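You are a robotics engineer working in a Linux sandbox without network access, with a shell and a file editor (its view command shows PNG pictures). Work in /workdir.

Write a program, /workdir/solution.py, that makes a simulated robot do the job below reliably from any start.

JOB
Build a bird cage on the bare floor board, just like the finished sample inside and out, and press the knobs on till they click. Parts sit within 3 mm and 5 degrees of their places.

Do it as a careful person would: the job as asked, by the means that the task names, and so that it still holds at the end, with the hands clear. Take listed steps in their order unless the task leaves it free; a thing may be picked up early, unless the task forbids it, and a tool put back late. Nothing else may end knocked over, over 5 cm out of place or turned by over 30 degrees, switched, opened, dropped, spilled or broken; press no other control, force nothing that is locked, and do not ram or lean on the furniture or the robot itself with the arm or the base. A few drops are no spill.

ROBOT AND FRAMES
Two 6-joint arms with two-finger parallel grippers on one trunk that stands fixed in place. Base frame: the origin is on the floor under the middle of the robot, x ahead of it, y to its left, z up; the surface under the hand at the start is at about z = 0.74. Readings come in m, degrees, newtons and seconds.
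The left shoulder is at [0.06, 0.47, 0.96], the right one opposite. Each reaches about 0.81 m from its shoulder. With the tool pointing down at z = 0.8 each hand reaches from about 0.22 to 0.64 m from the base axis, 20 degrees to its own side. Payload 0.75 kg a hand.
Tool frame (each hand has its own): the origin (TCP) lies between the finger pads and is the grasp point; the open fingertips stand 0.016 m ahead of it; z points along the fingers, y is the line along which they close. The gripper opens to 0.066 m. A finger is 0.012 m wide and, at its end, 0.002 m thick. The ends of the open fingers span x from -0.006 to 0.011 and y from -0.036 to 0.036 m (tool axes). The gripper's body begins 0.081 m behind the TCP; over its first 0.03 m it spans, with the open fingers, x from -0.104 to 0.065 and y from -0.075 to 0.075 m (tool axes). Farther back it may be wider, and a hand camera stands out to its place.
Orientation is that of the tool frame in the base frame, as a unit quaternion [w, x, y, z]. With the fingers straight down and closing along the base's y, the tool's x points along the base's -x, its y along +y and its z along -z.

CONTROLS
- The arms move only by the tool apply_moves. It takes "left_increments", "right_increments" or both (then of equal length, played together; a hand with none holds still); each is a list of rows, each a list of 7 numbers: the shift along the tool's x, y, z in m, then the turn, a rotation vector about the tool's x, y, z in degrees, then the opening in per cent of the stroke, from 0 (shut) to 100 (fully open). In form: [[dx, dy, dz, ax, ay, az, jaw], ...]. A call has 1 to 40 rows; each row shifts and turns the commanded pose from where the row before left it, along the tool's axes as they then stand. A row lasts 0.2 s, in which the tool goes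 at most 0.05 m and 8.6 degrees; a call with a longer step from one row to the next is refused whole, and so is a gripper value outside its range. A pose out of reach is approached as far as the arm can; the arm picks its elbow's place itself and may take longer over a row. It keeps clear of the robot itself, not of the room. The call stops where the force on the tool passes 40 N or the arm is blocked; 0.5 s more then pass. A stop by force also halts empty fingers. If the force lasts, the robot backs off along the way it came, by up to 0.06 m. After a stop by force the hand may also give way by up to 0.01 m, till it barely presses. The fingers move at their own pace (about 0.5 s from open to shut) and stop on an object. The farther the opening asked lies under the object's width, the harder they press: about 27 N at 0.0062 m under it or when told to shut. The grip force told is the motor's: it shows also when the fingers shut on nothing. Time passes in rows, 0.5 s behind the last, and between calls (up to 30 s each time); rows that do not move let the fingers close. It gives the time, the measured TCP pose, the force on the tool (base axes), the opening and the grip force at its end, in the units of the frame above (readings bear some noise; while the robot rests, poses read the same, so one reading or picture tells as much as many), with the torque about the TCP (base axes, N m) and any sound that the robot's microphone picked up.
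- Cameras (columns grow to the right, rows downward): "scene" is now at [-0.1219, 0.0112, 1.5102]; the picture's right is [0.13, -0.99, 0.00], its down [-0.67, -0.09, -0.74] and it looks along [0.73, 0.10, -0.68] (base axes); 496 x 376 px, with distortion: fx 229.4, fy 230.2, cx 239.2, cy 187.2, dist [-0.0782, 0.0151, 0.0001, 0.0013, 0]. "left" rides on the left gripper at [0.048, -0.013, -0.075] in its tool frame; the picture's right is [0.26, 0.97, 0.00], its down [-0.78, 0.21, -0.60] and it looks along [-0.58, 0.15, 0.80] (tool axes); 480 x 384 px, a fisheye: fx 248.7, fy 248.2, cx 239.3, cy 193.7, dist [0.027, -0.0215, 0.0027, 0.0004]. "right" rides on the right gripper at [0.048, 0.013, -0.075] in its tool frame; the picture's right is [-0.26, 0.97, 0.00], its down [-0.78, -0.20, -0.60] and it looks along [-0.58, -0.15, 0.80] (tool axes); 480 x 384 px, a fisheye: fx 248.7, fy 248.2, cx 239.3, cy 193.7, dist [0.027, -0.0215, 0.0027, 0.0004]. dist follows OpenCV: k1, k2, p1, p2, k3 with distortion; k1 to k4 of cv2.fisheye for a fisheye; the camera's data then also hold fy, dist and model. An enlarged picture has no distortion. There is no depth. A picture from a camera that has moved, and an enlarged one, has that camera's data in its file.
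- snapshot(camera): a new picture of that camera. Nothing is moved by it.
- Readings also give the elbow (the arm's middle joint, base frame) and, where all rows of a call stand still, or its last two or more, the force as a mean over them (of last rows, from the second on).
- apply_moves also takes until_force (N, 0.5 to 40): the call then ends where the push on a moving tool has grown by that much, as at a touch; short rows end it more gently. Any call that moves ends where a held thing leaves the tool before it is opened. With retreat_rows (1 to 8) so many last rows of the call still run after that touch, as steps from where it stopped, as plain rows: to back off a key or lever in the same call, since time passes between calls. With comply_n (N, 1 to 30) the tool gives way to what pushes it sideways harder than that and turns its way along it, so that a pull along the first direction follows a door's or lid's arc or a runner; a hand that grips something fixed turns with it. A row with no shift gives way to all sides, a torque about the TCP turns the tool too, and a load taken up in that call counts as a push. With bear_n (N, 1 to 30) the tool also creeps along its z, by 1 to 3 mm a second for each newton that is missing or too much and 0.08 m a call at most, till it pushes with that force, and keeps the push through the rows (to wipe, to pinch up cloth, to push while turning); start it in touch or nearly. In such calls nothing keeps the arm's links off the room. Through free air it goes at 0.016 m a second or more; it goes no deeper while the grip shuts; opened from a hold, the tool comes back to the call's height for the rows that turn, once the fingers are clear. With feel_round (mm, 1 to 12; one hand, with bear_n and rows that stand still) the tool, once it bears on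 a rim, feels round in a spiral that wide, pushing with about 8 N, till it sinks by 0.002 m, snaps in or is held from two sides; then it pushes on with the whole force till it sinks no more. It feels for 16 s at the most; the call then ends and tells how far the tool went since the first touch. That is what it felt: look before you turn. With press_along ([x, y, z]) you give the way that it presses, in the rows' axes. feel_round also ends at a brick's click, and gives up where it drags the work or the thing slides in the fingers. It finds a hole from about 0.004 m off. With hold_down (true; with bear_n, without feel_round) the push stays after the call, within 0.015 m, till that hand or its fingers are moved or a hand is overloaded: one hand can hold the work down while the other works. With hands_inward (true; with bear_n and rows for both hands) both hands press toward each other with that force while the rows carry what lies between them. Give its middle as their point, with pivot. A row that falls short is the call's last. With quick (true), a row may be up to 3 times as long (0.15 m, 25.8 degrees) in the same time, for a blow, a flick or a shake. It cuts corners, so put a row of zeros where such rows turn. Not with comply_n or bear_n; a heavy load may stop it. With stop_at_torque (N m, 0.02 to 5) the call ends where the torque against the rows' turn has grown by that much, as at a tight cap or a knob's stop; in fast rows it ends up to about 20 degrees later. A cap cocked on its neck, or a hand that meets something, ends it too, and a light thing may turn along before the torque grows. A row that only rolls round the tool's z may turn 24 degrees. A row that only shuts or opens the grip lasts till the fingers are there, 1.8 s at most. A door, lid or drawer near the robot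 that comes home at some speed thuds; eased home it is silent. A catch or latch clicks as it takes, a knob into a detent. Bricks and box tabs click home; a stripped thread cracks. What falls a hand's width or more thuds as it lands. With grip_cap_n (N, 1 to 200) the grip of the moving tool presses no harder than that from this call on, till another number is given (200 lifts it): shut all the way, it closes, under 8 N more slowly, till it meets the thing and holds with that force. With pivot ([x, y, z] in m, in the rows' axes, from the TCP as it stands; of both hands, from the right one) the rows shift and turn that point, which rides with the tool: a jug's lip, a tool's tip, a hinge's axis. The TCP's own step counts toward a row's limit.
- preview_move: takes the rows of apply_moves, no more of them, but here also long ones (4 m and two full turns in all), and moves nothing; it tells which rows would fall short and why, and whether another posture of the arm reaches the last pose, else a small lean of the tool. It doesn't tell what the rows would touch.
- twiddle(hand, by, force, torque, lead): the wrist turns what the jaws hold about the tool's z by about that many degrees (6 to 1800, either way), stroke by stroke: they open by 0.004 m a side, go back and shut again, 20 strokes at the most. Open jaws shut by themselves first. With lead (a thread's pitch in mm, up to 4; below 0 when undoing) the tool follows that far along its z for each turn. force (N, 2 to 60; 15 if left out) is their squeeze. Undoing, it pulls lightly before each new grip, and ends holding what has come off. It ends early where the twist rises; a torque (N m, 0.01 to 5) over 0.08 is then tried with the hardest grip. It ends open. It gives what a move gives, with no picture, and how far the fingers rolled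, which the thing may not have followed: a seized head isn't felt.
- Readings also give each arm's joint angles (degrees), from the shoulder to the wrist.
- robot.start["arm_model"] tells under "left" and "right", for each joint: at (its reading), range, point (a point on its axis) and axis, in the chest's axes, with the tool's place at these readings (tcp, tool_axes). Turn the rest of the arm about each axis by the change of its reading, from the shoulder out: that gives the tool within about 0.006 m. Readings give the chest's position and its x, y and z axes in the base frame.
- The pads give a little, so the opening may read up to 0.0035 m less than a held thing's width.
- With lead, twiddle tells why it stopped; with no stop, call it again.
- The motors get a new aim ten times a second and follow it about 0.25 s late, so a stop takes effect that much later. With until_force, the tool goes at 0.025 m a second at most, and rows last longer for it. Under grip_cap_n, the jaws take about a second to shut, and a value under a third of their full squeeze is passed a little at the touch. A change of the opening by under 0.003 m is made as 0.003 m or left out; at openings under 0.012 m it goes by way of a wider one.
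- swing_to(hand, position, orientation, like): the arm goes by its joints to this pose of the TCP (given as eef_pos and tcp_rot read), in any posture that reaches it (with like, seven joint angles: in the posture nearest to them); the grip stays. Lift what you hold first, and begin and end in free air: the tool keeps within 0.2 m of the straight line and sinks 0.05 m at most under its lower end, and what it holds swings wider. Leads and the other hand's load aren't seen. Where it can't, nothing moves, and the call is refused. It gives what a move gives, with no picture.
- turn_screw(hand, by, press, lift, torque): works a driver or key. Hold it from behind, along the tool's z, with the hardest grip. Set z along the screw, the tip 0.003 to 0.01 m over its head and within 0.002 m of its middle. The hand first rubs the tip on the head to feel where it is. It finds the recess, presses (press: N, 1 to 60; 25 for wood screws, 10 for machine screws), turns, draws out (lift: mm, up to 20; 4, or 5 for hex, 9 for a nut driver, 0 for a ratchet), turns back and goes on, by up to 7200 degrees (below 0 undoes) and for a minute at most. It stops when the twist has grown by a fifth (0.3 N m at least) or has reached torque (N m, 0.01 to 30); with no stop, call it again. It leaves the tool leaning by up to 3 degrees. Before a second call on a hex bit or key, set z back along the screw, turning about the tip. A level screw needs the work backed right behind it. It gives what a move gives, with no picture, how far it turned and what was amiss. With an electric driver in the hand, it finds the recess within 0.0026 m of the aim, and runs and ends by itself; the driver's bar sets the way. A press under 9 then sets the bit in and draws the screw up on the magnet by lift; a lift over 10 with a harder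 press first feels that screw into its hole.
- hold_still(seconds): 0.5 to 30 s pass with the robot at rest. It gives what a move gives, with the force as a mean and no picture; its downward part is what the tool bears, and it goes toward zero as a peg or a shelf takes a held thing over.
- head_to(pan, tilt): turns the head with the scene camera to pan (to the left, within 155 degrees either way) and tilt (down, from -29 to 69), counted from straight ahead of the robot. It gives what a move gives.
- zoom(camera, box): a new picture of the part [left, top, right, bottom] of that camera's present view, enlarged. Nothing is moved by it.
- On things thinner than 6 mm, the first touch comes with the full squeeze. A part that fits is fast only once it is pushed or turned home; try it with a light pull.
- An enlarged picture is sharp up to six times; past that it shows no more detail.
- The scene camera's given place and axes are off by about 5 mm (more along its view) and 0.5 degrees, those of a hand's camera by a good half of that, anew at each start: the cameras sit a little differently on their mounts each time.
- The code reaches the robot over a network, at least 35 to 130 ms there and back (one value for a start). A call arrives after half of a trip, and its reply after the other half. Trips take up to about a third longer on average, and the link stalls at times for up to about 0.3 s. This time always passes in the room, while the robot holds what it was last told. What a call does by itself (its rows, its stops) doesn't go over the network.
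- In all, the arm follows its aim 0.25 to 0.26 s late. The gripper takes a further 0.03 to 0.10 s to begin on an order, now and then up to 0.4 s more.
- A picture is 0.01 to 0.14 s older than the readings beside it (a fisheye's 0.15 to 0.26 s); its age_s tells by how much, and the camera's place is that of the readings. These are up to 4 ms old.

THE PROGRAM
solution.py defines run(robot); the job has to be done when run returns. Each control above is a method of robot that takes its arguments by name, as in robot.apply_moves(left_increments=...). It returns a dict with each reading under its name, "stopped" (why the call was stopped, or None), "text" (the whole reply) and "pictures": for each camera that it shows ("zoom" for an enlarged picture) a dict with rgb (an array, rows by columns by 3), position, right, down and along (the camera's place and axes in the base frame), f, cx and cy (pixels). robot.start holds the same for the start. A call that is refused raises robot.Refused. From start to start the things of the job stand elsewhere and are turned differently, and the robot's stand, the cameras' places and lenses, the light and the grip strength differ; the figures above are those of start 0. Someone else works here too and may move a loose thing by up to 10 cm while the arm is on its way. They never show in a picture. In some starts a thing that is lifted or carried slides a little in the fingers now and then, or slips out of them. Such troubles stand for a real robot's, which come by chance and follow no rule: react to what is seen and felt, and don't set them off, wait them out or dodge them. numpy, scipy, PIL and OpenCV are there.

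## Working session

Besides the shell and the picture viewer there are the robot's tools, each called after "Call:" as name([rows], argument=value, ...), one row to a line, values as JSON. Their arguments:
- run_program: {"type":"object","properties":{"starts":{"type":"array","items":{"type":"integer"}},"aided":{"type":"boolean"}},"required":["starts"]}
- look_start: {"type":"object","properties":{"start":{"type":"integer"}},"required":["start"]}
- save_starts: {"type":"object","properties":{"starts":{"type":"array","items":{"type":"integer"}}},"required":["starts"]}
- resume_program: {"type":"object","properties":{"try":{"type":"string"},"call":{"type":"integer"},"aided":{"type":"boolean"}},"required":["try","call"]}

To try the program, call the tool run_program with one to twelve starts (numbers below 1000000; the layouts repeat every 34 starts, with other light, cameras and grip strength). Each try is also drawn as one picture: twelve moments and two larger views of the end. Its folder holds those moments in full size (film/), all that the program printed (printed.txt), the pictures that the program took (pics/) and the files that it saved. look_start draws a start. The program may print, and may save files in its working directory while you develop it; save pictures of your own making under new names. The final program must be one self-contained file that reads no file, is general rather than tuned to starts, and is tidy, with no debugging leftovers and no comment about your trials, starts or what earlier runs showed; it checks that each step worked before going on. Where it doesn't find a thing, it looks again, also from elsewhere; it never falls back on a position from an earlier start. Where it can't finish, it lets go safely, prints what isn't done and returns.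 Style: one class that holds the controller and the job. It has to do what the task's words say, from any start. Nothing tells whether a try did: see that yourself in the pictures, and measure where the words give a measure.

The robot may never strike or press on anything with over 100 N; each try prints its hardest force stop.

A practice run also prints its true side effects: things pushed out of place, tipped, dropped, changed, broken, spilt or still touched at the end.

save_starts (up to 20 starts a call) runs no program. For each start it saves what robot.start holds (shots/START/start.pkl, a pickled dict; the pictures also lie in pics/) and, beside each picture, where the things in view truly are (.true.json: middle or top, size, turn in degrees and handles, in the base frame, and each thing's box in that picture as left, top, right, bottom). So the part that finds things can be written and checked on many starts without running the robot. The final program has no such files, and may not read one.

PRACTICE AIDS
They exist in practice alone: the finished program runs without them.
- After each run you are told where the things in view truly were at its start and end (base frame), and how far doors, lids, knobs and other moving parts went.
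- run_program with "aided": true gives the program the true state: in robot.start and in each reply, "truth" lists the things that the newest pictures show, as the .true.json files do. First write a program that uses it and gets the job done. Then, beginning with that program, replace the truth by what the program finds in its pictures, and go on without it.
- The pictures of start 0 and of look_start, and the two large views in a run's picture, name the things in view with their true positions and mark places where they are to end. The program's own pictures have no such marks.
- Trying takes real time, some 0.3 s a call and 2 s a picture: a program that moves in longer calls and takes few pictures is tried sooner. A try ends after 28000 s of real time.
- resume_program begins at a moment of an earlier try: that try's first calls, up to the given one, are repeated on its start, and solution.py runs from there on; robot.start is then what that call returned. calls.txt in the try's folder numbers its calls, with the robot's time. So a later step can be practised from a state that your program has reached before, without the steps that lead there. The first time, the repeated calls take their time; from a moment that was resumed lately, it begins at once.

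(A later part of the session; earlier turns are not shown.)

```bash
cd /workdir && cat src/h_job.py
```

```text
    # ------------------------------------------------------------ taking and putting down

    def confirm(self, thing):
        """Look at a thing that should be about where it is believed to be, and at what it stands with."""
        for arm in self.arms:
            if arm.held is thing:
                return self.sight(arm, [samples(thing)], 1)
        lead = thing.parent or thing
        group = [thing] + [other for other in self.group_of(lead) if other is not thing and other in self.things]
        loosen(self.belief, lead, (1.5, 1.5, 0), (0, 0, 5 if lead.kind == "knob" else 0.5))
        views = self.views_of(samples(thing), [thing], 0.03)
        if lead.kind == "knob":
            good = self.best_of([thing], spun(thing, world(thing)), views, (4, 4, 0), (0, 0, 15), 0.55)
        else:
            good = self.match(views, group).good
        if not good:
            if thing is lead and thing.kind in RESTS:
                self.forget(thing)
            elif thing is lead or self.match(views, group[1:], 0.6).good:
                self.lose(thing)
            raise RuntimeError(f"the {thing.name} isn't where it was")
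        return None

    def approach(self, plan):
        """Bring the open fingers to just before their grip."""
        if not self.other(plan.arm).held:
            self.park(self.other(plan.arm))
        plan.arm.opening = plan.how.opening
        self.set_jaws(plan.arm, plan.how.opening, plan.how.squeeze)
        self.travel(plan.arm, plan.take)

    def reach(self, plan):
        """Bring the fingers round a thing, after a last look at it."""
        arm, part = plan.arm, plan.part
        self.approach(plan)
        self.confirm(part)
        moved = difference(world(part) @ plan.grip, plan.start @ plan.grip)
        if length(moved[:3]) > 0.012 or length(moved[3:]) > 20 * DEG:
            raise RuntimeError(f"the {part.name} has moved")
        grip = world(part) @ plan.grip
        self.slide(arm, grip @ shift(z=-0.6 * BACK_OFF), grip)
        if not self.settle(arm, grip, [PINCH], 0.0012) and length(difference(world(arm.tool), grip)[:3]) > 0.004:
            raise RuntimeError(f"the fingers don't get round the {part.name}")

    def settle(self, arm, tool, points, tolerance, tries=3):
        """Correct the arm until points of the tool's frame are where they would be with the tool at this pose."""
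        for attempt in range(tries + 1):
            if np.abs((apply(world(arm.tool), points) - apply(tool, points)) * (1, 1, 0.5)).max() < tolerance:
                return True
            if attempt < tries:
                self.slide(arm, tool, pace=0.1)
        return False

    def take(self, plan):
        """Grip a part and lift it, or take it over from the other hand, unless it is held already."""
        arm, giver, part, how = plan.arm, self.other(plan.arm), plan.part, plan.how
        if arm.held is part:
            return
        self.reach(plan)
        self.set_jaws(arm, 0)
        if not -0.008 < arm.width - how.width < 0.007 or arm.width < 0.001:
            raise RuntimeError(f"the fingers missed the {part.name}")
        attach(part, arm.tool)
        arm.held, arm.grip_width = part, arm.width
        # The pads square the part up and centre it between them.
        off = difference(pose(-PINCH) @ part.local @ plan.grip @ pose(PINCH), np.eye(4)) * (1, 0, 1, 0, 1, 0)
        part.local = pose(PINCH + off[:3], rot(off[3:])) @ pose(-PINCH) @ inv(plan.grip)
        self.slacken(arm, 3, afresh=True)
        if giver.held is part:
            giver.held = None
            self.let_go(giver, giver.opening)
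        else:
            self.slide(arm, shift(z=how.lift) @ world(arm.tool), pace=0.25, touching=True)
            self.withdraw(arm)

    def hand_over(self, plan):
        self.take(plan)
        self.travel(plan.arm, plan.hover)
        self.take(plan.onward)
        self.park(plan.arm)

    def slacken(self, arm, scale, afresh=False):
        """Allow for the held part to have slid and turned between the pads."""
        T = world(arm.tool)
        loosen(self.belief, arm.held, scale * np.array((0.5, 0.15, 0.5)), scale * np.array((0.25, 0.8, 0.25)), T, afresh,
               apply(T, PINCH))

    def sight(self, arm, patches, slack):
        """See the held part anew together with the cage, round each patch of points."""
        part, cage = arm.held, self.group_of(self.board)
        views = [view for points in patches for view in self.views_of(points, [part, *cage])]
        memory, best, score = remember(self.belief), None, 0
        for turn, scale in ((0, slack), (0, 5), (0, 12), (20, 10), (-20, 10), (40, 10), (-40, 10)):
            part.local = pose(PINCH) @ about(1, turn) @ pose(-PINCH) @ part.local
            self.slacken(arm, scale)
            result = self.match(views, [part, *cage])
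            if result.good and result.match[part.name] > score + 0.04 + abs(turn) / 300:
                best, score = remember(self.belief), result.match[part.name]
            recall(self.belief, memory)
            if score > 1.5 * fair_match(part):
                break
        if not best:
            raise RuntimeError(f"the {part.name} isn't seen in the fingers")
        recall(self.belief, best)

    @staticmethod
    def tool_for(arm, T):
        """The tool's pose that brings the held part to this one."""
        return T @ inv(arm.held.local)

    def let_go(self, arm, width):
        """Open the fingers a little and back off along them."""
        if arm.held:
            attach(arm.held, None)
            arm.held = None
        arm.opening = width
        self.set_jaws(arm, width)
        self.slide(arm, world(arm.tool) @ shift(z=-BACK_OFF), touching=True)

    def put_down(self, plan):
        goal = plan.goal @ plan.grip
        self.travel(plan.arm, plan.hover)
        self.slide(plan.arm, shift(z=0.008) @ goal, shift(z=0.0005) @ goal, pace=0.25, touching=True)
        self.let_go(plan.arm, plan.how.opening)

    def lay_aside(self, plan):
        part = plan.part
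        self.take(plan)
        self.put_down(plan)
        T = world(part)
        yaw = heading(T[:, 2] if part.kind == "knob" else T[:, 0])
        put(part, flat(*centre(part)[:2], 0, yaw) @ RESTS[part.kind])
        loosen(self.belief, part, (3, 3, 0), (0, 0, 4), afresh=True)
        self.confirm(part)

    # ------------------------------------------------------------ dragging

    def pull(self, plan):
        """Drag the board or a rack along the plan's path."""
        arm, thing = plan.arm, plan.part
        self.reach(plan)
        self.set_jaws(arm, plan.how.width + 0.008 if plan.how.opening < plan.how.width else 0)
        grip = inv(world(thing)) @ world(arm.tool)
        end = plan.path[-1] @ grip
        self.slide(arm, *(plan.path @ grip), pace=0.4, touching=True)
        beyond = nudged(end, difference(end, world(arm.tool)) * (1, 1, 0, 0, 0, 1))  # the soft arm trails under the load
        if self.line(arm, beyond) is not None:
            self.slide(arm, beyond, pace=0.3, touching=True)
        self.slide(arm, world(arm.tool), touching=True)
        T, pivot = world(arm.tool) @ inv(grip), world(arm.tool)[:3, 3]
        put(thing, flat(*T[:2, 3], 0, heading(T[:, 0])) @ RESTS[thing.kind])
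        self.let_go(arm, plan.how.opening)
        slips = pose(pivot) @ about(2, np.arange(-40, 41, 10)) @ pose(-pivot) @ world(thing)
        if not self.best_of(self.group_of(thing), slips, self.views_of(samples(thing), [thing], 0.04), (5, 5, 0), (0, 0, 4)):
            self.forget(thing)

    def drag(self, thing, how, goal):
        """Lay a thing that is in the way aside, or else pull the board or a rack toward a goal."""
        sweep = self.sweep(thing, goal, how)
        plan = cheapest(self.plan_aside(part, swept(thing, sweep.path)) for part in sweep.in_way)
        if np.isfinite(plan.cost):
            return self.lay_aside(plan)
        plan = self.plan_pull(thing, how, sweep.path)
        self.pulls += 1
        if not np.isfinite(plan.cost):
            raise RuntimeError(f"the {thing.name} can't be dragged within reach")
        self.pull(plan)
        for part in sweep.in_way:
            self.forget(part)
        return None

    def move_board(self):
        """Bring the board nearer to its site; if that takes many pulls, settle for a site with less turning."""
        if self.pulls in (5, 8, 11):
            self.site = self.building_site()
        nearer = pose(self.site[:3, 3], world(self.board)) if self.setbacks % 3 == 2 else self.pinch_site()
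        if nearer is None:
            self.drag(self.board, HANDLING["board"], self.site)
        else:
            self.drag(self.board, HANDLING["hooked board"], nearer)

    # ------------------------------------------------------------ fitting the parts

    def watch(self, arm, points, depth):
        """Bring the other hand's camera to where it sees the points from the side, clear of the arm's way."""
        way = [swept(part, [shift(z=-depth - HOVER) @ world(part) @ shift(z=z) for z in (0, -BACK_OFF)])
               for part in arm.body[-3:]]

        def aslant(ways, _):
            return 2 * np.abs(ways[:, 0]) + 4 * np.abs(ways[:, 2] + 0.55)

        self.go_to_see(self.other(arm), points, preference=aslant, but=[arm.held, self.board],
                       keep_off=[np.concatenate(boxes) for boxes in zip(*way)])

    def beside_pegs(self, arm, plan):
        """Joint angles that hold a wall a little to one side of its place over the posts, clear of their pegs."""
        tools = [pose(0.022 * side * plan.goal[:3, 1]) @ self.links_at(arm, plan.hover)[6] for side in (1, -1)]
        joints = self.joints_for(arm, np.array(tools))[:, int(plan.hover[4] < 0)]
        return joints[np.nan_to_num(awkwardness(joints), nan=np.inf).argmin()]

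    def home_of(self, part, seated):
        """A part's pose when it is seated so on the board; the roof and the knobs go where their pegs stand."""
        T = world(self.board) @ seated
        if part.kind in ("roof", "knob"):
            pegs = np.array([apply(world(post), UP * PEG_TOP * MM)[:2] for post in self.placed("post")])
            T[:2, 3] = pegs.mean(0) if part.kind == "roof" else pegs[length(pegs - T[:2, 3]).argmin()]
        return T

    def fit_part(self, plan):
        """Take a part and put it in its place on the board."""
        arm, part, how = plan.arm, plan.part, plan.how
        seated = inv(world(self.board)) @ plan.goal
        self.take(plan)
        self.travel(arm, self.beside_pegs(arm, plan) if "wall" in part.kind else plan.hover)
        mouth = apply(shift(z=how.depth) @ world(self.board) @ seated, feet_of(part))
        self.watch(arm, mouth, how.depth - how.drop)
        loosen(self.belief, self.board, (0.7, 0.7, 0), (0, 0, 0.3))
        self.sight(arm, [np.vstack([mouth, samples(part)])], 1)
        slid = difference(inv(part.local), plan.grip)
        if length(slid[:3]) > 0.008 or length(slid[3:]) > 10 * DEG:
            raise RuntimeError(f"the {part.name} has slid in the fingers")
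        if "wall" in part.kind:
            self.thread_wall(arm, seated)
        else:
            self.plug(arm, seated, how.depth, mouth)
        self.slide(arm, self.tool_for(arm, shift(z=how.drop) @ self.home_of(part, seated)), pace=0.2, touching=True)
        self.let_go(arm, how.width + 0.01)
        self.seat(part, self.board, self.home_of(part, seated))
        plan.place.part, self.setbacks = part, 0
        self.confirm(part)

    def plug(self, arm, seated, depth, mouth):
        """Start the held part in its socket or on its pegs: try a short way, and look whether it has gone in."""
        part, feet = arm.held, feet_of(arm.held)

        def tool_at(height, aside=(0, 0)):
            return self.tool_for(arm, shift(*np.multiply(aside, MM), depth + height * MM) @ self.home_of(part, seated))

        def look(slack):
            self.sight(arm, [np.vstack([mouth, samples(part)])] + [mouth] * (part.kind in ("post", "perch")), slack)
            return apply(world(part), feet)[:, 2].max() - mouth[0, 2]

        for miss in ((0, 0), (0, 0), (1, 1), (-1, -1), (1, -1), (-1, 1), (0, 0)):
            self.slide(arm, tool_at(4, miss), pace=0.2)
            look(0.3)
            self.settle(arm, tool_at(3, miss), apply(part.local, feet), 0.0008)
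            self.slide(arm, tool_at(-7, miss), pace=0.12, touching=True)
            loosen(self.belief, self.board, (0.3, 0.3, 0), (0, 0, 0.1))
            height = look(2)
            off = inv(world(self.board) @ seated) @ world(part)
            print("   plug off", round(height / MM, 1), off[:3, 3] / MM, rotvec(off) / DEG, "tool", difference(world(arm.tool), tool_at(-7))[:3] / MM)
            if height < -0.0035:
                return
            self.slide(arm, shift(z=0.012) @ world(arm.tool), pace=0.2, touching=True)
        raise RuntimeError(f"the {part.name} doesn't go in")

    def thread_wall(self, arm, seated):
        """Bring the held wall into the grooves of its two posts, one corner after the other, and stand it level."""
        wall = arm.held
        half = wall.shape.halves[0, 0]
        feet = np.array([(-half, 0, 0), (half, 0, 0)])
        posts = [min(self.placed("post"), key=lambda post: length(post.local[:3, 3] - foot)) for foot in apply(seated, feet)]
        sides = [np.rint(post.local[:3, :3].T @ inward) for post, inward in zip(posts, (seated[:3, 0], -seated[:3, 0]))]

        def grooves():
            """The ends of the grooves' floors at the posts' tops, in the frame of the wall's place."""
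            return np.array([apply(inv(seated) @ post.local, (GROOVE_FLOOR * side + UP * POST_HEIGHT) * MM)
                             for post, side in zip(posts, sides)])

        def tool_at(heights, along=0.0, across=(0, 0)):
            """In mm: the corners' heights over the posts, the shift along the wall, and each corner's shift across."""
            ends = mouths + MM * np.c_[(0, 0), across, heights]
            way = unit(ends[1] - ends[0])
            side = unit(np.cross(UP, way))
            axes = np.array([way, side, np.cross(way, side)]).T
            return self.tool_for(arm, world(self.board) @ seated @ pose(ends.mean(0) + along * MM * way, axes))

        def look(slack, sway):
            """How far each corner stands clear of its groove's floor, aside from its middle, and above it (mm)."""
            for post in posts:
                loosen(self.belief, post, (0.1, 0.1, 0), (sway, sway, 0.3), world(post))
            self.sight(arm, [end + CUBE * 0.008 for end in apply(world(self.board) @ seated, grooves())], slack)
            offs = (apply(inv(world(self.board) @ seated) @ world(wall), feet) - grooves()) * [(1, 1, 1), (-1, 1, 1)] / MM
            print("   corners", offs.ravel(), "posts", (grooves() - mouths)[:, :2].ravel() / MM)
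            return offs

        mouths, entered = grooves(), 0
        self.slide(arm, tool_at((HOVER / MM, HOVER / MM)), pace=0.15)
        for miss in (0, 0, 0, 0, 0.6, -0.6, 0, 1.2, -1.2, 0.6, -0.6, 0, 0):
            heights, along, across = (((3, 11), 1.3, (miss, 0)), ((-5, 3), -0.9, (0, miss)))[entered]
            self.slide(arm, tool_at(heights, along, across), pace=0.1, touching=bool(entered))
            look(0.3, 0.3)
            mouths[entered:] = grooves()[entered:]
            self.settle(arm, tool_at(heights, along, across), apply(wall.local, feet[[entered]]), 0.0006, 4)
            self.slide(arm, tool_at(np.subtract(heights, 8), along, across), pace=0.08, touching=True)
            entered = int(np.sum(np.cumprod(look(1.5, 0.6)[:, 2] < -2)))
            if entered == 2:
                self.slide(arm, tool_at((-18, -18)), pace=0.1, touching=True)
                offs = look(1.5, 0.6)
                # A corner that has missed its groove runs down the post's face and pushes the posts apart.
                if offs[:, 0].sum() < 3.2 and np.abs(offs[:, 1]).max() < 2.2 and offs[:, 2].max() < -10:
                    return
                self.slide(arm, tool_at((6, 6)), pace=0.15, touching=True)
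                entered = 0
        raise RuntimeError(f"the {wall.name} doesn't go into its grooves")

    def placed(self, kind):
        return [place.part for place in self.places if place.kind == kind and place.part]

    def press(self, place):
        """Push on a knob with the fingertips, harder each time, until it is heard to click."""
        knob, how, clicks = place.part, HANDLING["pressed knob"], self.clicks
        place.tries += 1
        plan = self.plan(knob, how, self.offers(knob, how), world(knob)[None], how.lift)
        if not np.isfinite(plan.cost):
            raise RuntimeError(f"no hand gets at the {knob.name} to press it")
        arm = plan.arm
        self.approach(plan)
        self.confirm(knob)
        top = world(knob) @ plan.grip
        self.slide(arm, shift(z=0.004) @ top)
        self.settle(arm, shift(z=0.003) @ top, [PINCH], 0.0008)
        self.slide(arm, shift(z=-0.001) @ top, pace=0.08, touching=True)
        for force in (22, 29, 36):
            if self.clicks > clicks or self.slide(arm, shift(z=-0.003) @ top, pace=0.02, force=-force * UP, touching=True):
                break
            print("   press", force, difference(world(arm.tool), top)[:3] / MM, self.last[arm.name + "_force"])
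        place.fast = self.clicks > clicks
        self.slide(arm, shift(z=0.006) @ top, pace=0.05, touching=True)
        self.let_go(arm, how.opening)

    def lean_of(self, place):
        """The upright pose of the post in this place, and how far its peg is seen to stand off from there."""
        post = place.part
        upright = min(self.goals(place, world(self.board)), key=lambda T: length(difference(T, world(post))[3:]))
        around = apply(upright, (CUBE * (20, 20, 50) + UP * (POST_HEIGHT - 20)) * MM)
        views = self.views_of(around, self.group_of(self.board))
        if not self.best_of([post], [upright], views, 0.3, (0.6, 0.6, 2), 0.74):
            leans = [upright @ about(2, way) @ shift(x=0.01) @ about(1, angle) @ shift(x=-0.01) @ about(2, -way)
                     for angle in (0, 3, 6, 9, 13) for way in np.linspace(0, 360, 2 * angle + 1, endpoint=False)]
            if not self.best_of([post], leans, views, 0.5, (1.2, 1.2, 2)):
                self.seat(post, self.board, upright)
        return upright, apply(inv(upright) @ world(post), UP * PEG_TOP * MM)[:2]

    def leaning_post(self):
        """A plan to take a post that has jammed askew by its peg and stand it up; None if all stand upright."""
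        for arm in self.arms:
            self.park(arm)
        self.confirm(self.board)
        leans = [(place, *self.lean_of(place)) for place in self.places if place.kind == "post"]
        print("   leans", np.array([lean[2] for lean in leans]).ravel() / MM)
        for place, upright, off in sorted(leans, key=lambda lean: (lean[0].tries, -length(lean[2]))):
            if length(off) > 0.0025 and place.tries < 4:
                how = handling("post", 8, 20, 0, [(0, 0, PEG_TOP - 8)], heading(off) + np.array((-120, -90, -60, 60, 90, 120)),
                               range(0, 76, 15), leaning(20, 80), lift=5)
                plan = self.plan(place.part, how, self.offers(place.part, how), upright[None], how.lift)
                if np.isfinite(plan.cost):
                    place.tries += 1
                    loosen(self.belief, place.part, 0.3, (0.7, 0.7, 1), upright)
                    return plan
        return None

    def straighten(self, plan):
        arm, post = plan.arm, plan.part
        self.reach(plan)
        self.set_jaws(arm, 0)
        self.slide(arm, plan.goal @ inv(world(post)) @ world(arm.tool), pace=0.12, touching=True)
        self.seat(post, self.board, plan.goal)
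        self.let_go(arm, plan.how.opening)

    # ------------------------------------------------------------ the job

    def next_step(self):
        """Do the next thing that is to be done."""
        held = [arm.held for arm in self.arms if arm.held]
        if self.board not in self.things:
            raise RuntimeError("the board isn't found")
        for arm in self.arms:
            if len(arm.visited) < 4:
                return self.calibrate(arm)
        if self.site is None:
            self.search()
            self.site = self.building_site()
            for rack in self.racks:
                rack.home = world(rack).copy()
        if not any(place.part for place in self.places) and not held:
            if self.displacement(world(self.board), self.site) > 0.3 + 0.06 * self.pulls:
                return self.move_board()
            plan = cheapest(self.plan_aside(knob) for knob in self.hemmed_in())
            if np.isfinite(plan.cost):
                return self.lay_aside(plan)
        for rack in self.racks:
            if len(self.group_of(rack)) == 1 and self.displacement(world(rack), rack.home) > 1.2 and not held:
                return self.drag(rack, HANDLING[rack.kind], rack.home)
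        for place in self.places:
            if place.part and not place.fast and place.tries < 3 and not held:
                return self.press(place)
        places = next(filter(None, ([place for place in self.places if place.kind in stage and not place.part]
                                    for stage in STAGES)))
        if "wall" in places[0].kind or places[0].kind == "roof":
            plan = self.leaning_post()
            if plan:
                return self.straighten(plan)
        parts = held or [part for part in self.parts if part in self.things and part.parent is not self.board
                         and any(place.kind == part.kind for place in places)]
        if not parts:
            self.gather()
            self.search()
            raise RuntimeError(f"no {places[0].kind} was at hand")
        plan = self.first_of([part for part in parts if part.parent is None] or parts, places)
        if plan.cost > 3 and plan.part.kind in RESTS:
            aside = self.plan_aside(plan.part)
            if aside.cost < plan.cost + 1:
                with self.supposing([(plan.part, aside.goal)]):
                    later = cheapest(self.plans_for(plan.part, places)).cost
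                if later + 2 < plan.cost:
                    return self.lay_aside(aside)
        if plan.cost > 6:
            passing = self.plan_handover(plan.part, [place for place in places if place.kind == plan.part.kind])
            rack = plan.part.parent
            if min(plan.cost, passing.cost) > 8 and rack and rack.kind in HANDLING:
                nearer = self.rack_site(plan.part)
                if nearer is not None:
                    return self.drag(rack, HANDLING[rack.kind], nearer)
            if passing.cost + 3 < plan.cost:
                return self.hand_over(passing)
        if not np.isfinite(plan.cost):
            if plan.part.parent is None:
                self.lose(plan.part)
            raise RuntimeError(f"the {plan.part.name} can't be brought to its place")
        return self.fit_part(plan)

    def withdraw(self, arm):
        """Lift what a hand holds out of where it sticks, or else open the fingers and back them off."""
        if arm.held:
            rises = np.array([shift(z=z) for z in np.arange(0, 0.2, 0.01)])
            clear = self.room(arm.held, rises @ world(arm.held), self.obstacles(arm, other_arm=False)) > 0.001
            if not clear[0]:
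                self.slide(arm, shift(z=0.01) @ rises[clear.argmax()] @ world(arm.tool), pace=0.2, touching=True)
        elif self.gaps(arm, arm.joints[None], self.obstacles(arm))[0] < 0.008 or arm.jaw == 0:
            self.let_go(arm, arm.opening)

    def attempt(self, step, *arguments):
        """Run a step, and tell whether it worked."""
        try:
            step(*arguments)
        except (RuntimeError, ValueError, self.robot.Refused) as trouble:
            print(trouble)
            return False
        return True

    def recover(self):
        """Get the hands clear after a step has failed."""
        self.setbacks += 1
        for arm in self.arms:
            self.attempt(self.withdraw, arm)
            if not arm.held:
                self.attempt(self.park, arm)

    def retire(self, arm):
        """Lay down what a hand still holds, and take the arm away."""
        if arm.held:
            plan = self.plan_aside(arm.held, anyhow=True)
            if not np.isfinite(plan.cost):
                raise RuntimeError(f"there is no spot to lay the {arm.held.name} down")
            self.put_down(plan)
        self.park(arm)

    def build(self):
        self.look_round()
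        for _ in range(90):
            if self.setbacks > 10 or all(place.part and (place.fast or place.tries >= 3) for place in self.places):
                break
            if not (self.attempt(self.review) and self.attempt(self.next_step)):
                self.recover()
        for arm in self.arms:
            if not self.attempt(self.retire, arm):
                self.attempt(self.withdraw, arm)
                self.attempt(self.retire, arm)
        undone = [f"a {place.kind} isn't in its place" if not place.part else f"the {place.part.name} hasn't clicked"
                  for place in self.places if not (place.part and place.fast)]
        print("Not done: " + "; ".join(undone) if undone else "The cage is built.")
```

```bash
cd /workdir && cat src/f_look.py src/z_dev.py src/run_dev.py
```

```text
    # ------------------------------------------------------------ looking

    def scenery(self):
        return self.things + self.arms[0].body + self.arms[1].body

    @staticmethod
    def view_of(camera, lens):
        view = SimpleNamespace(lens=lens, camera=camera, rgb=lens["rgb"].astype(np.float32))
        tint = colour_cast(view) if len(camera.tints) < 9 else None
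        if tint is not None:
            camera.tints.append(tint)
            camera.tint = np.median(camera.tints, 0)
        return view

    def picture(self, camera, points=None, margin=0.02):
        """A new view, enlarged round the points where that gains something."""
        whole = SimpleNamespace(lens=camera.lens, camera=camera)
        size, half = np.array(camera.lens["rgb"].shape[1::-1]), np.inf
        if points is not None:
            uv = np.clip(pixels(whole, points), 0, size)
            scale = camera.lens["f"] / length(np.mean(points, 0) - world(camera)[:3, 3])
            half = max(np.ptp(uv, axis=0).max() / 2 + margin * scale, 0.045 * scale, 40)
        if half < 135:
            middle = np.clip((uv.min(0) + uv.max(0)) / 2, half, size - half)
            box = np.r_[middle - half, middle + half].astype(int).tolist()
            lens = self.call("zoom", camera=camera.name, box=box)["pictures"]["zoom"]
        else:
            lens = self.call("snapshot", camera=camera.name)["pictures"][camera.name]
        for arm in self.arms:
            if arm.camera is camera:
                self.refine_joints(arm, lens_pose(lens) @ inv(arm.bracket), 0.02)
        return self.view_of(camera, lens)

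    def shows(self, camera, points, but=()):
        """Which of the points a camera sees, through the given things if need be."""
        whole = SimpleNamespace(lens=camera.lens, camera=camera, rgb=camera.lens["rgb"])
        eye = world(camera)[:3, 3]
        depth = cast([thing for thing in self.scenery() if thing not in but], eye, unit(points - eye)).depth
        return in_picture(whole, points, 15) & (depth > length(points - eye) - 0.012)

    def match(self, views, targets, least=None):
        """Fit the targets to the views; the belief stays as it was unless the first of them matches well."""
        memory = remember(self.belief)
        result = fit(self.belief, views, self.scenery(), targets)
        result.good = (result.match[targets[0].name] > (least or fair_match(targets[0]))
                       and result.strain < (12 if result.overall > 0.7 else 7))
        if not result.good:
            recall(self.belief, memory)
        return result

    def best_of(self, group, poses, views, place, turn, least=0.42):
        """Try poses for the first of a group of things, each with so much doubt, and keep the one that fits best."""
        lead, best, most = group[0], None, 0
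        loosen(self.belief, lead, 0, 0)
        memory = remember(self.belief)
        for T in poses:
            put(lead, T)
            loosen(self.belief, lead, place, turn, afresh=True)
            result = fit(self.belief, views, self.scenery(), group)
            counts = np.array([result.count[thing.name] for thing in group])
            hits = counts @ [result.match[thing.name] for thing in group]
            if hits - least * (counts.sum() + 8) > most:
                best, most = remember(self.belief), hits - least * (counts.sum() + 8)
            recall(self.belief, memory)
        if best:
            recall(self.belief, best)
        return most

    def viewpoints(self, arm, points, distance, preference=None, but=(), keep_off=None):
        """Joint angles, the best first, from which the hand's camera sees the points well."""
        count, middle = 3000, points.mean(0)
        turns = (about(2, self.chance.uniform(-180, 180, count)) @ about(1, self.chance.uniform(110, 175, count))
                 @ about(2, self.chance.uniform(-180, 180, count)))
        ways, ranges = turns[:, :3, 2].copy(), distance * self.chance.uniform(1, 1.5, count)
        eyes = middle - ways * ranges[:, None]
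        tools = turns @ about(1, 20) @ about(0, -5 * arm.side)
        tools[:, :3, 3] = eyes - tools[:, :3, :3] @ arm.camera.local[:3, 3]
        joints = self.joints_for(arm, tools)[:, 0]
        cost = awkwardness(joints) + 0.7 * length((joints - arm.joints) * JOINT_SWEEP) + 2 * ranges / distance
        cost = np.nan_to_num(cost + (preference(ways, joints) if preference else 0), nan=np.inf, posinf=np.inf)
        order = [k for k in np.argsort(cost)[:500] if np.isfinite(cost[k])]
        obstacles = self.obstacles(arm)
        if keep_off is not None:
            obstacles = [np.concatenate(pair) for pair in zip(obstacles, keep_off)]
        order = np.array(order, int)[self.loaded_gaps(arm, joints[order], obstacles) > 0.03][:40] if order else []
        if not len(order):
            return []
        blockers = [thing for thing in self.things + self.other(arm).body if thing not in but]
        for k in order:
            depth = cast(blockers, eyes[k], unit(points - eyes[k])).depth
            cost[k] += 5 * np.mean(depth < length(points - eyes[k]) - 0.012)
        return joints[order[np.argsort(cost[order])]]

    def go_to_see(self, arm, points, distance=0.2, **wishes):
        for joints in self.viewpoints(arm, points, distance, **wishes)[:3]:
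            if self.route(arm, joints) is not None:
                self.travel(arm, joints)
                return True
        return False

    # ------------------------------------------------------------ finding the things

    def missing(self):
        return [thing for thing in self.kit if thing.parent is None and thing not in self.things]

    def forget(self, lead):
        self.things = [thing for thing in self.things if not rides_on(thing, lead)]
        self.stale = True

    def lose(self, part):
        """Take it that a part has left the fingers, its rack or its place, and may now lie any way."""
        attach(part, None)
        self.forget(part)
        self.fallen.append(part)
        for place in self.places:
            place.part = None if place.part is part else place.part

    def clear_of(self, lead, T, others):
        """Whether a thing could stand at this pose without going through the others."""
        return self.room(lead, T[None], boxes_of(others))[0] > -0.008

    def find(self, lead, views):
        """Look for a thing that rests on the table as usual, with those that ride on it."""
        group, known, others = self.group_of(lead), list(self.things), self.scenery()
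        small = np.ptp(corners(group), axis=0).max() < 0.08
        self.things += group
        loosen(self.belief, lead, 0, 0)
        memory = remember(self.belief)
        for view in views:
            starts = about(2, self.chance.uniform(0, 360, 20000)) @ RESTS[lead.kind]
            poses = likely_poses([view], [unexplained(view, others)], group, starts, (1, 1, 0, 0, 0, 1), self.chance)
            poses = [T for T, _ in poses if not small or self.clear_of(lead, T, known)]
            if lead.kind == "knob":
                poses = [turned_round for T in poses for turned_round in spun(lead, T)]
            if self.best_of(group, poses, [view], *(((4, 4, 0), (0, 0, 20)) if small else ((7, 7, 0), (0, 0, 4)))):
                found = world(lead).copy()
                recall(self.belief, memory)
                put(lead, found)
                loosen(self.belief, lead, (4, 4, 0) if small else (8, 8, 0), (0, 0, 15 if small else 2), afresh=True)
                if self.match([self.picture(view.camera, corners(group))], group, 0.5).good:
                    return
        self.forget(lead)

    def guesses(self, part, views):
        """Poses in which a fallen part would explain colours in the views, on the table or on top of things."""
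        starts = fallen_poses(part, 20000, self.chance)
        tops = [0, 0, 0, 0, 0.008, 0.02, 0.02] + [0.02 + ROOF_TOP * MM] * len(self.placed("roof"))
        starts[:, 2, 3] += self.chance.choice(tops, len(starts))
        likes = [unexplained(view, self.scenery()) for view in views]
        freedom = np.array([1, 1, 1, 1, 1, 1] if len(views) > 1 else [1, 1, 0.2, 0.3, 0.3, 1])
        return likely_poses(views, likes, [part], starts, freedom, self.chance)

    def find_fallen(self, part, views):
        """Look for a part that may lie any way: by its colours in the views, and then closely from several sides."""
        tried, middle, small = [], middle_of(part), part.kind in ("knob", "cup")
        for rough, worth in sorted((guess for view in views for guess in self.guesses(part, [view])), key=lambda g: -g[1]):
            if worth < 0.25 or len(tried) > 2 or any(length(apply(rough, middle) - spot) < 0.06 for spot in tried):
                continue
            tried.append(apply(rough, middle))
            points = samples(part, rough)
            for arm in self.arms:
                if not arm.held and self.go_to_see(arm, points, 0.2 if small else 0.25, but=[self.board]):
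                    break
            close = self.views_of(points, self.things, 0.06)[::-1]
            poses = [T for k in range(len(close)) for T, _ in self.guesses(part, close[k:] + close[:k])[:2 if small else 4]]
            if small:
                stands = [np.eye(4), about(1, 180), *(about(2, np.arange(0, 360, 45)) @ about(1, 90))]
                poses = [pose(apply(T, middle)) @ stand @ pose(-middle) for T in poses for stand in stands]
            self.things.append(part)
            if self.best_of([part], poses, close, 4, 15 if small else 4, fair_match(part) + 0.1):
                self.fallen = [other for other in self.fallen if other is not part]
                return self.count_in(part)
            self.things.remove(part)
        return None

    def count_in(self, part):
        """Take a part that is found sitting in a free place as placed."""
        for place in self.places:
            for T in self.goals(place, world(self.board))[:None if place.kind == part.kind and not place.part else 0]:
                off = np.abs(difference(T, world(part)))
                if not place.part and off[:3].max() < 0.003 and off[3:5].max() < 5 * DEG and off[5] < 16 * DEG:
                    self.seat(part, self.board, T)
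                    place.part = part

    def look_for_missing(self, views, whole=()):
        for lead in self.missing():
            if lead not in self.fallen:
                self.find(lead, views if lead.kind in ("knob", "cup") else [*whole, *views])
        for part in self.missing():
            if part in self.parts and self.site is not None and self.board in self.things:
                self.find_fallen(part, views)

    def table_view(self, low, high):
        spots = np.array([(x, y, TABLE_Z) for x in (0.22, 0.88) for y in (low, high)])
        return self.picture(self.head, spots, 0)

    def table_views(self):
        return [self.table_view(y - 0.2, y + 0.2) for y in (0.0, -0.36, 0.36)]

    def misplaced(self, views):
        """The large things on the table that don't show where they are believed to be."""
        out = []
        for lead in self.kit:
            if lead.parent is None and lead in self.things and lead not in [self.sample] + self.loose_and_small():
                memory = remember(self.belief)
                loosen(self.belief, lead, (1, 1, 0), (0, 0, 0.5))
                result = fit(self.belief, views, self.scenery(), [lead])
                recall(self.belief, memory)
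                if result.count[lead.name] > 9 and result.match[lead.name] < 0.35:
                    out.append(lead)
        return out

    def review(self):
        """Check that the large things are where they are believed to be, and look for whatever has gone astray."""
        if self.stale or self.misplaced(self.table_views()):
            self.gather()

    def gather(self):
        """With the arms out of the way, look over the table for the things whose places aren't known."""
        for arm in self.arms:
            self.park(arm)
        views = self.table_views()
        for lead in self.misplaced(views):
            self.forget(lead)
        self.look_for_missing(views, [self.table_view(-0.5, 0.55)])
        self.stale = False

    def search(self):
        """Look for the missing things with the hands' cameras, at the spots that the head doesn't see."""
        spots = np.array([(x, y, TABLE_Z + 0.01) for x in np.arange(0.27, 0.75, 0.025) for y in np.arange(-0.6, 0.6, 0.025)])
        spots = spots[least_gaps(np.array([[pose(spot)] for spot in spots]), np.zeros((1, 3)), boxes_of(self.things)) > 0.008]
        spots = spots[~self.shows(self.head, spots)]
        while len(spots) and self.missing():
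            near = length(spots[:, None] - spots) < 0.09
            patch = near[near.sum(1).argmax()]
            arm = self.arms[int(spots[patch, 1].mean() < 0)]
            if self.go_to_see(arm, spots[patch], 0.22):
                patch |= self.shows(arm.camera, spots) & (length(spots - world(arm.camera)[:3, 3]) < 0.35)
                self.look_for_missing([self.picture(arm.camera)])
            spots = spots[~patch]
        self.stale = False

    def look_round(self):
        """Place the hands' cameras by the fingers that they see, and turn the head to the table."""
        for arm in self.arms:
            self.match([self.view_of(arm.camera, arm.camera.lens)], arm.fingers)
            loosen(self.belief, arm.camera, (0.15, 0.15, 0.6), 0, world(arm.tool))
            self.swing(arm, self.parking(arm))
        self.call("head_to", pan=0, tilt=48)
        lens = self.call("snapshot", camera="scene")["pictures"]["scene"]
        self.head = self.new_camera("scene", lens)
        loosen(self.belief, self.head, (5, 5, 8), 0.5, world(self.head))
        self.edge = table_edge(self.view_of(self.head, lens))

    def calibrate(self, arm):
        """Find the joints' errors from views of the known things, taken in postures that differ much."""
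        def sameness(_, joints):
            visited = [self.parking(arm)] + arm.visited
            return -np.minimum(length((joints[:, None] - visited) * (2, 1, 1, 1, 1, 0.5)).min(1), 90) / 30

        while len(arm.visited) < 4:
            if not self.go_to_see(arm, corners([self.board]), 0.28, preference=sameness):
                raise RuntimeError(f"the {arm.name} hand gets no view of the board")
            targets = [thing for thing in self.kit if thing in self.things and thing.kind != "knob"]
            if not self.match([self.picture(arm.camera)], targets).good:
                raise RuntimeError("the board isn't where it was")
            arm.visited.append(arm.joints)
        self.park(arm)

    def seat(self, part, holder, T):
        """Take it that the part sits in its holder at this pose, but for its play."""
        part.parent = holder
        put(part, T)
        place, turn = PLAY[part.kind.split()[-1]]
        loosen(self.belief, part, place, turn, T, afresh=True)
        if holder.kind == "wall rack":
            loosen(self.belief, part, (2, 0, 0), (2, 0, 0), T)

    def views_of(self, points, but=(), margin=0.02):
        """Views from all cameras that have a fair share of the points in sight."""
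        views = []
        for camera in [self.head] + [arm.camera for arm in self.arms]:
            seen = self.shows(camera, points, but)
            if seen.mean() > 0.25 and (camera is self.head or length(world(camera)[:3, 3] - points.mean(0)) < 0.42):
                views.append(self.picture(camera, points[seen], margin))
        return views


import pickle, time, io, base64, zlib, sys
np.set_printoptions(precision=2, suppress=True, linewidth=200)
_fit = fit
LOG = []
VERBOSE = [True]
def short(n): return n.replace(' of the ', '/').replace(' rack', 'R').replace('sample', 'S')
def overlay(view, things, targets, scale=1.5):
    im = cv2.resize(view.lens['rgb'], None, fx=scale, fy=scale, interpolation=cv2.INTER_CUBIC)
    m = edge_marks(view, things, targets, most=1500)
    if m:
        find_edges(m, 4); ok = ((m.score > .1) & (np.abs(m.place) < 1.3)).any(1)
        for p, o in zip(m.uv, ok):
            c = (p + .5) * scale - .5
            cv2.circle(im, (int(c[0] * 16), int(c[1] * 16)), 12, (0, 255, 255) if o else (255, 0, 255), -1, cv2.LINE_AA, 4)
    return im
class Dev(CageBuilder):
    n = 0; calls = 0
    def call(self, control, **a):
        r = super().call(control, **a); self.calls += 1; self.last = {k: v for k, v in r.items() if k != 'pictures'}; self.now = r.get('time_s', 0) or getattr(self, 'now', 0)
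        for l in r['text'].splitlines():
            if control not in ('zoom', 'snapshot') and not l.startswith(('left_', 'right_', 'time_s', 'chest', 'head pan', 'left joints', 'right joints', 'stops so far', 'stopped in')): print('  TEXT', self.calls, l[:200])
        if r.get('stopped'): print('  STOP', self.calls, control, r['stopped'])
        return r
    def note(self, tag, views, targets, text):
        self.n += 1
        print(f'  [{self.n}@{self.calls}] {tag}', '+'.join(v.camera.name for v in views), text)
        ims = [overlay(v, self.scenery(), targets) for v in views]; H = max(i.shape[0] for i in ims)
        cv2.imwrite(f'v{self.n:03d}.jpg', np.hstack([np.pad(i, ((0, H - i.shape[0]), (0, 0), (0, 0))) for i in ims])[..., ::-1], [1, 88])
    def match(self, views, targets, *a, **k):
        before = world(targets[0]).copy(); t = time.process_time()
        r = super().match(views, targets, *a, **k)
        d = difference(world(targets[0]), before)
        self.note('match', views, targets, ('ok ' if r.good else 'BAD ') + ' '.join(f'{short(x.name)}:{r.match[x.name]:.2f}/{r.count[x.name]}' for x in targets[:3]) + f' all {r.overall:.2f} strain {r.strain:.1f} moved {d[:3]/MM} {d[3:]/DEG} {time.process_time()-t:.1f}s')
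        return r
    def best_of(self, group, poses, views, *a, **k):
        t = time.process_time(); r = super().best_of(group, poses, views, *a, **k)
        self.note('best_of', views, group, f'{short(group[0].name)} n={len(poses)} worth {r:.2f} at {centre(group[0])/MM} {heading(world(group[0])[:,0]):.0f} {time.process_time()-t:.1f}s')
        return r
    def drive(self, arm, path, force=(0, 0, 0), touching=False):
        if arm.held and not touching: self.drop_on_way(arm, path)
        j0, aim0 = arm.joints.copy(), arm.aim.copy()
        r = super().drive(arm, path, force, touching)
        LOG.append(dict(arm=arm.name, j0=j0, aim0=aim0, path=path, force=np.array(force), touching=touching, j1=arm.joints.copy(), aim1=arm.aim.copy(), held=arm.held and arm.held.kind, stopped=r, call=self.calls, lag=(arm.drift.copy(), arm.friction.copy()), f=self.last[arm.name + '_force']))
        return r
    def report(self):
        for a in self.arms: print(a.name, 'offsets', self.offsets(a), 'mount', difference(a.camera.local, a.bracket)[:3] / MM, a.friction)
    def dump(self, name):
        r, self.robot = self.robot, None
        for c in [self.head] + [a.camera for a in self.arms]: c.lens = dict(c.lens, rgb=np.zeros_like(c.lens['rgb']))
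        pickle.dump(self.__dict__, open(name, 'wb')); self.robot = r
    fails = 0
    def look_round(self):
        if self.head is None: super().look_round()
    def attempt(self, step, *a):
        def traced(*a):
            try: step(*a)
            except ValueError: import traceback; traceback.print_exc(file=sys.stdout); raise
        return super().attempt(traced, *a)
    dropped = ()
    def drop_on_way(self, arm, path):
        kind = arm.held.kind.split()[-1]
        if kind in DROPS and kind not in self.dropped and len(path) > 12 and self.site is not None:
            self.dropped += (kind,)
            chance = np.random.default_rng(int(abs(arm.joints[0]) * 1000))
            self.drive(arm, path[:int(len(path) * chance.uniform(.15, .95))], touching=True)
            part = arm.held; print('== DROP', part.name, 'at', centre(part) / MM)
            arm.held = None; self.send(arm, [[0.] * 6 + [min(100, (arm.width + .008) / STROKE * 100)]] * 6); self.lose(part)
            raise RuntimeError('dropped for practice')
    def guesses(self, part, views):
        t = time.process_time(); r = super().guesses(part, views)
        print(f'  [g@{self.calls}]', short(part.name), '+'.join(v.camera.name for v in views), ' '.join(f'{w:.2f}@{np.rint(apply(T, middle_of(part)) / MM).astype(int)}' for T, w in r[:3]), f'{time.process_time()-t:.1f}s')
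        return r
    def find_fallen(self, part, views):
        super().find_fallen(part, views)
        print(f'== @{self.calls} [{self.n}] fallen', short(part.name), *((centre(part) / MM, 'up', world(part)[2, :3]) if part in self.things else ('not found',)))
    def review(self):
        self.dump(f'ck{self.calls:03d}.pkl'); self.steps -= 1
        if self.steps < 0: raise KeyboardInterrupt
        super().review()
    def recover(self, *a, **k):
        self.fails += 1; self.dump(f'fail{self.calls:03d}.pkl')
        if self.fails > MAXFAIL: raise KeyboardInterrupt
        super().recover(*a, **k)
    def say(self, what, plan):
        g = world(plan.part) @ plan.grip
        print(f'== @{self.calls} t={self.now:.0f} {what} {short(plan.part.name)} {plan.arm.name} cost {plan.cost:.1f} tilt {np.arccos(-g[2,2])/DEG:.0f}', f'width {plan.how.width/MM:.0f} to {plan.path[-1][:2,3]/MM} {heading(plan.path[-1][:,0]):.0f}' if what == 'pull' else f'to {plan.goal[:3,3]/MM}')
    def fit_part(self, plan): self.say('fit', plan); super().fit_part(plan)
    def hand_over(self, plan):
        plan.goal = plan.onward.start; self.say('pass', plan); super().hand_over(plan)
    def lay_aside(self, plan): self.say('aside', plan); super().lay_aside(plan)
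    def straighten(self, plan): print(f'== @{self.calls} straighten {short(plan.part.name)} {plan.arm.name} {plan.cost:.1f}'); super().straighten(plan)
    def press(self, place): print(f'== @{self.calls} press {place.part.name}'); super().press(place)
    def pull(self, plan): self.say('pull', plan); super().pull(plan)
    def set_jaws(self, arm, width, *a, **k):
        r = super().set_jaws(arm, width, *a, **k)
        if width == 0 or abs(arm.width - width) > .003: print(f'   jaws @{self.calls} {width/MM:.0f} -> {arm.width/MM:.1f}')
        return r
MAXFAIL = 24
def run(robot):
    if CK:
        d = Dev.__new__(Dev); d.__dict__.update(pickle.loads(zlib.decompress(base64.b64decode(CK)))); d.robot = robot
        for t in d.kit + d.places + d.scenery(): t.shape = SHAPES.get(t.kind)
        [d.__dict__.setdefault(k, v) for k, v in dict(stale=False, fallen=[], pulls=0, setbacks=0).items()]
        for a in d.arms: a.__dict__.setdefault('drift', np.zeros(6)); a.__dict__.setdefault('friction', np.ones(6))
        d.read(robot.start)
    else: d = Dev(robot)
    d.steps = STEPS
    try: d.build()
    except KeyboardInterrupt: pass
    except Exception:
        import traceback; traceback.print_exc(file=sys.stdout)
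    print('END', sum(p.part is not None for p in d.places), 'clicked', d.clicks, 'fails', d.fails, 'cpu', round(time.process_time()))
    pickle.dump(LOG, open('drives.pkl', 'wb'))
    d.dump('end.pkl'); print(' \n' * 900)
```

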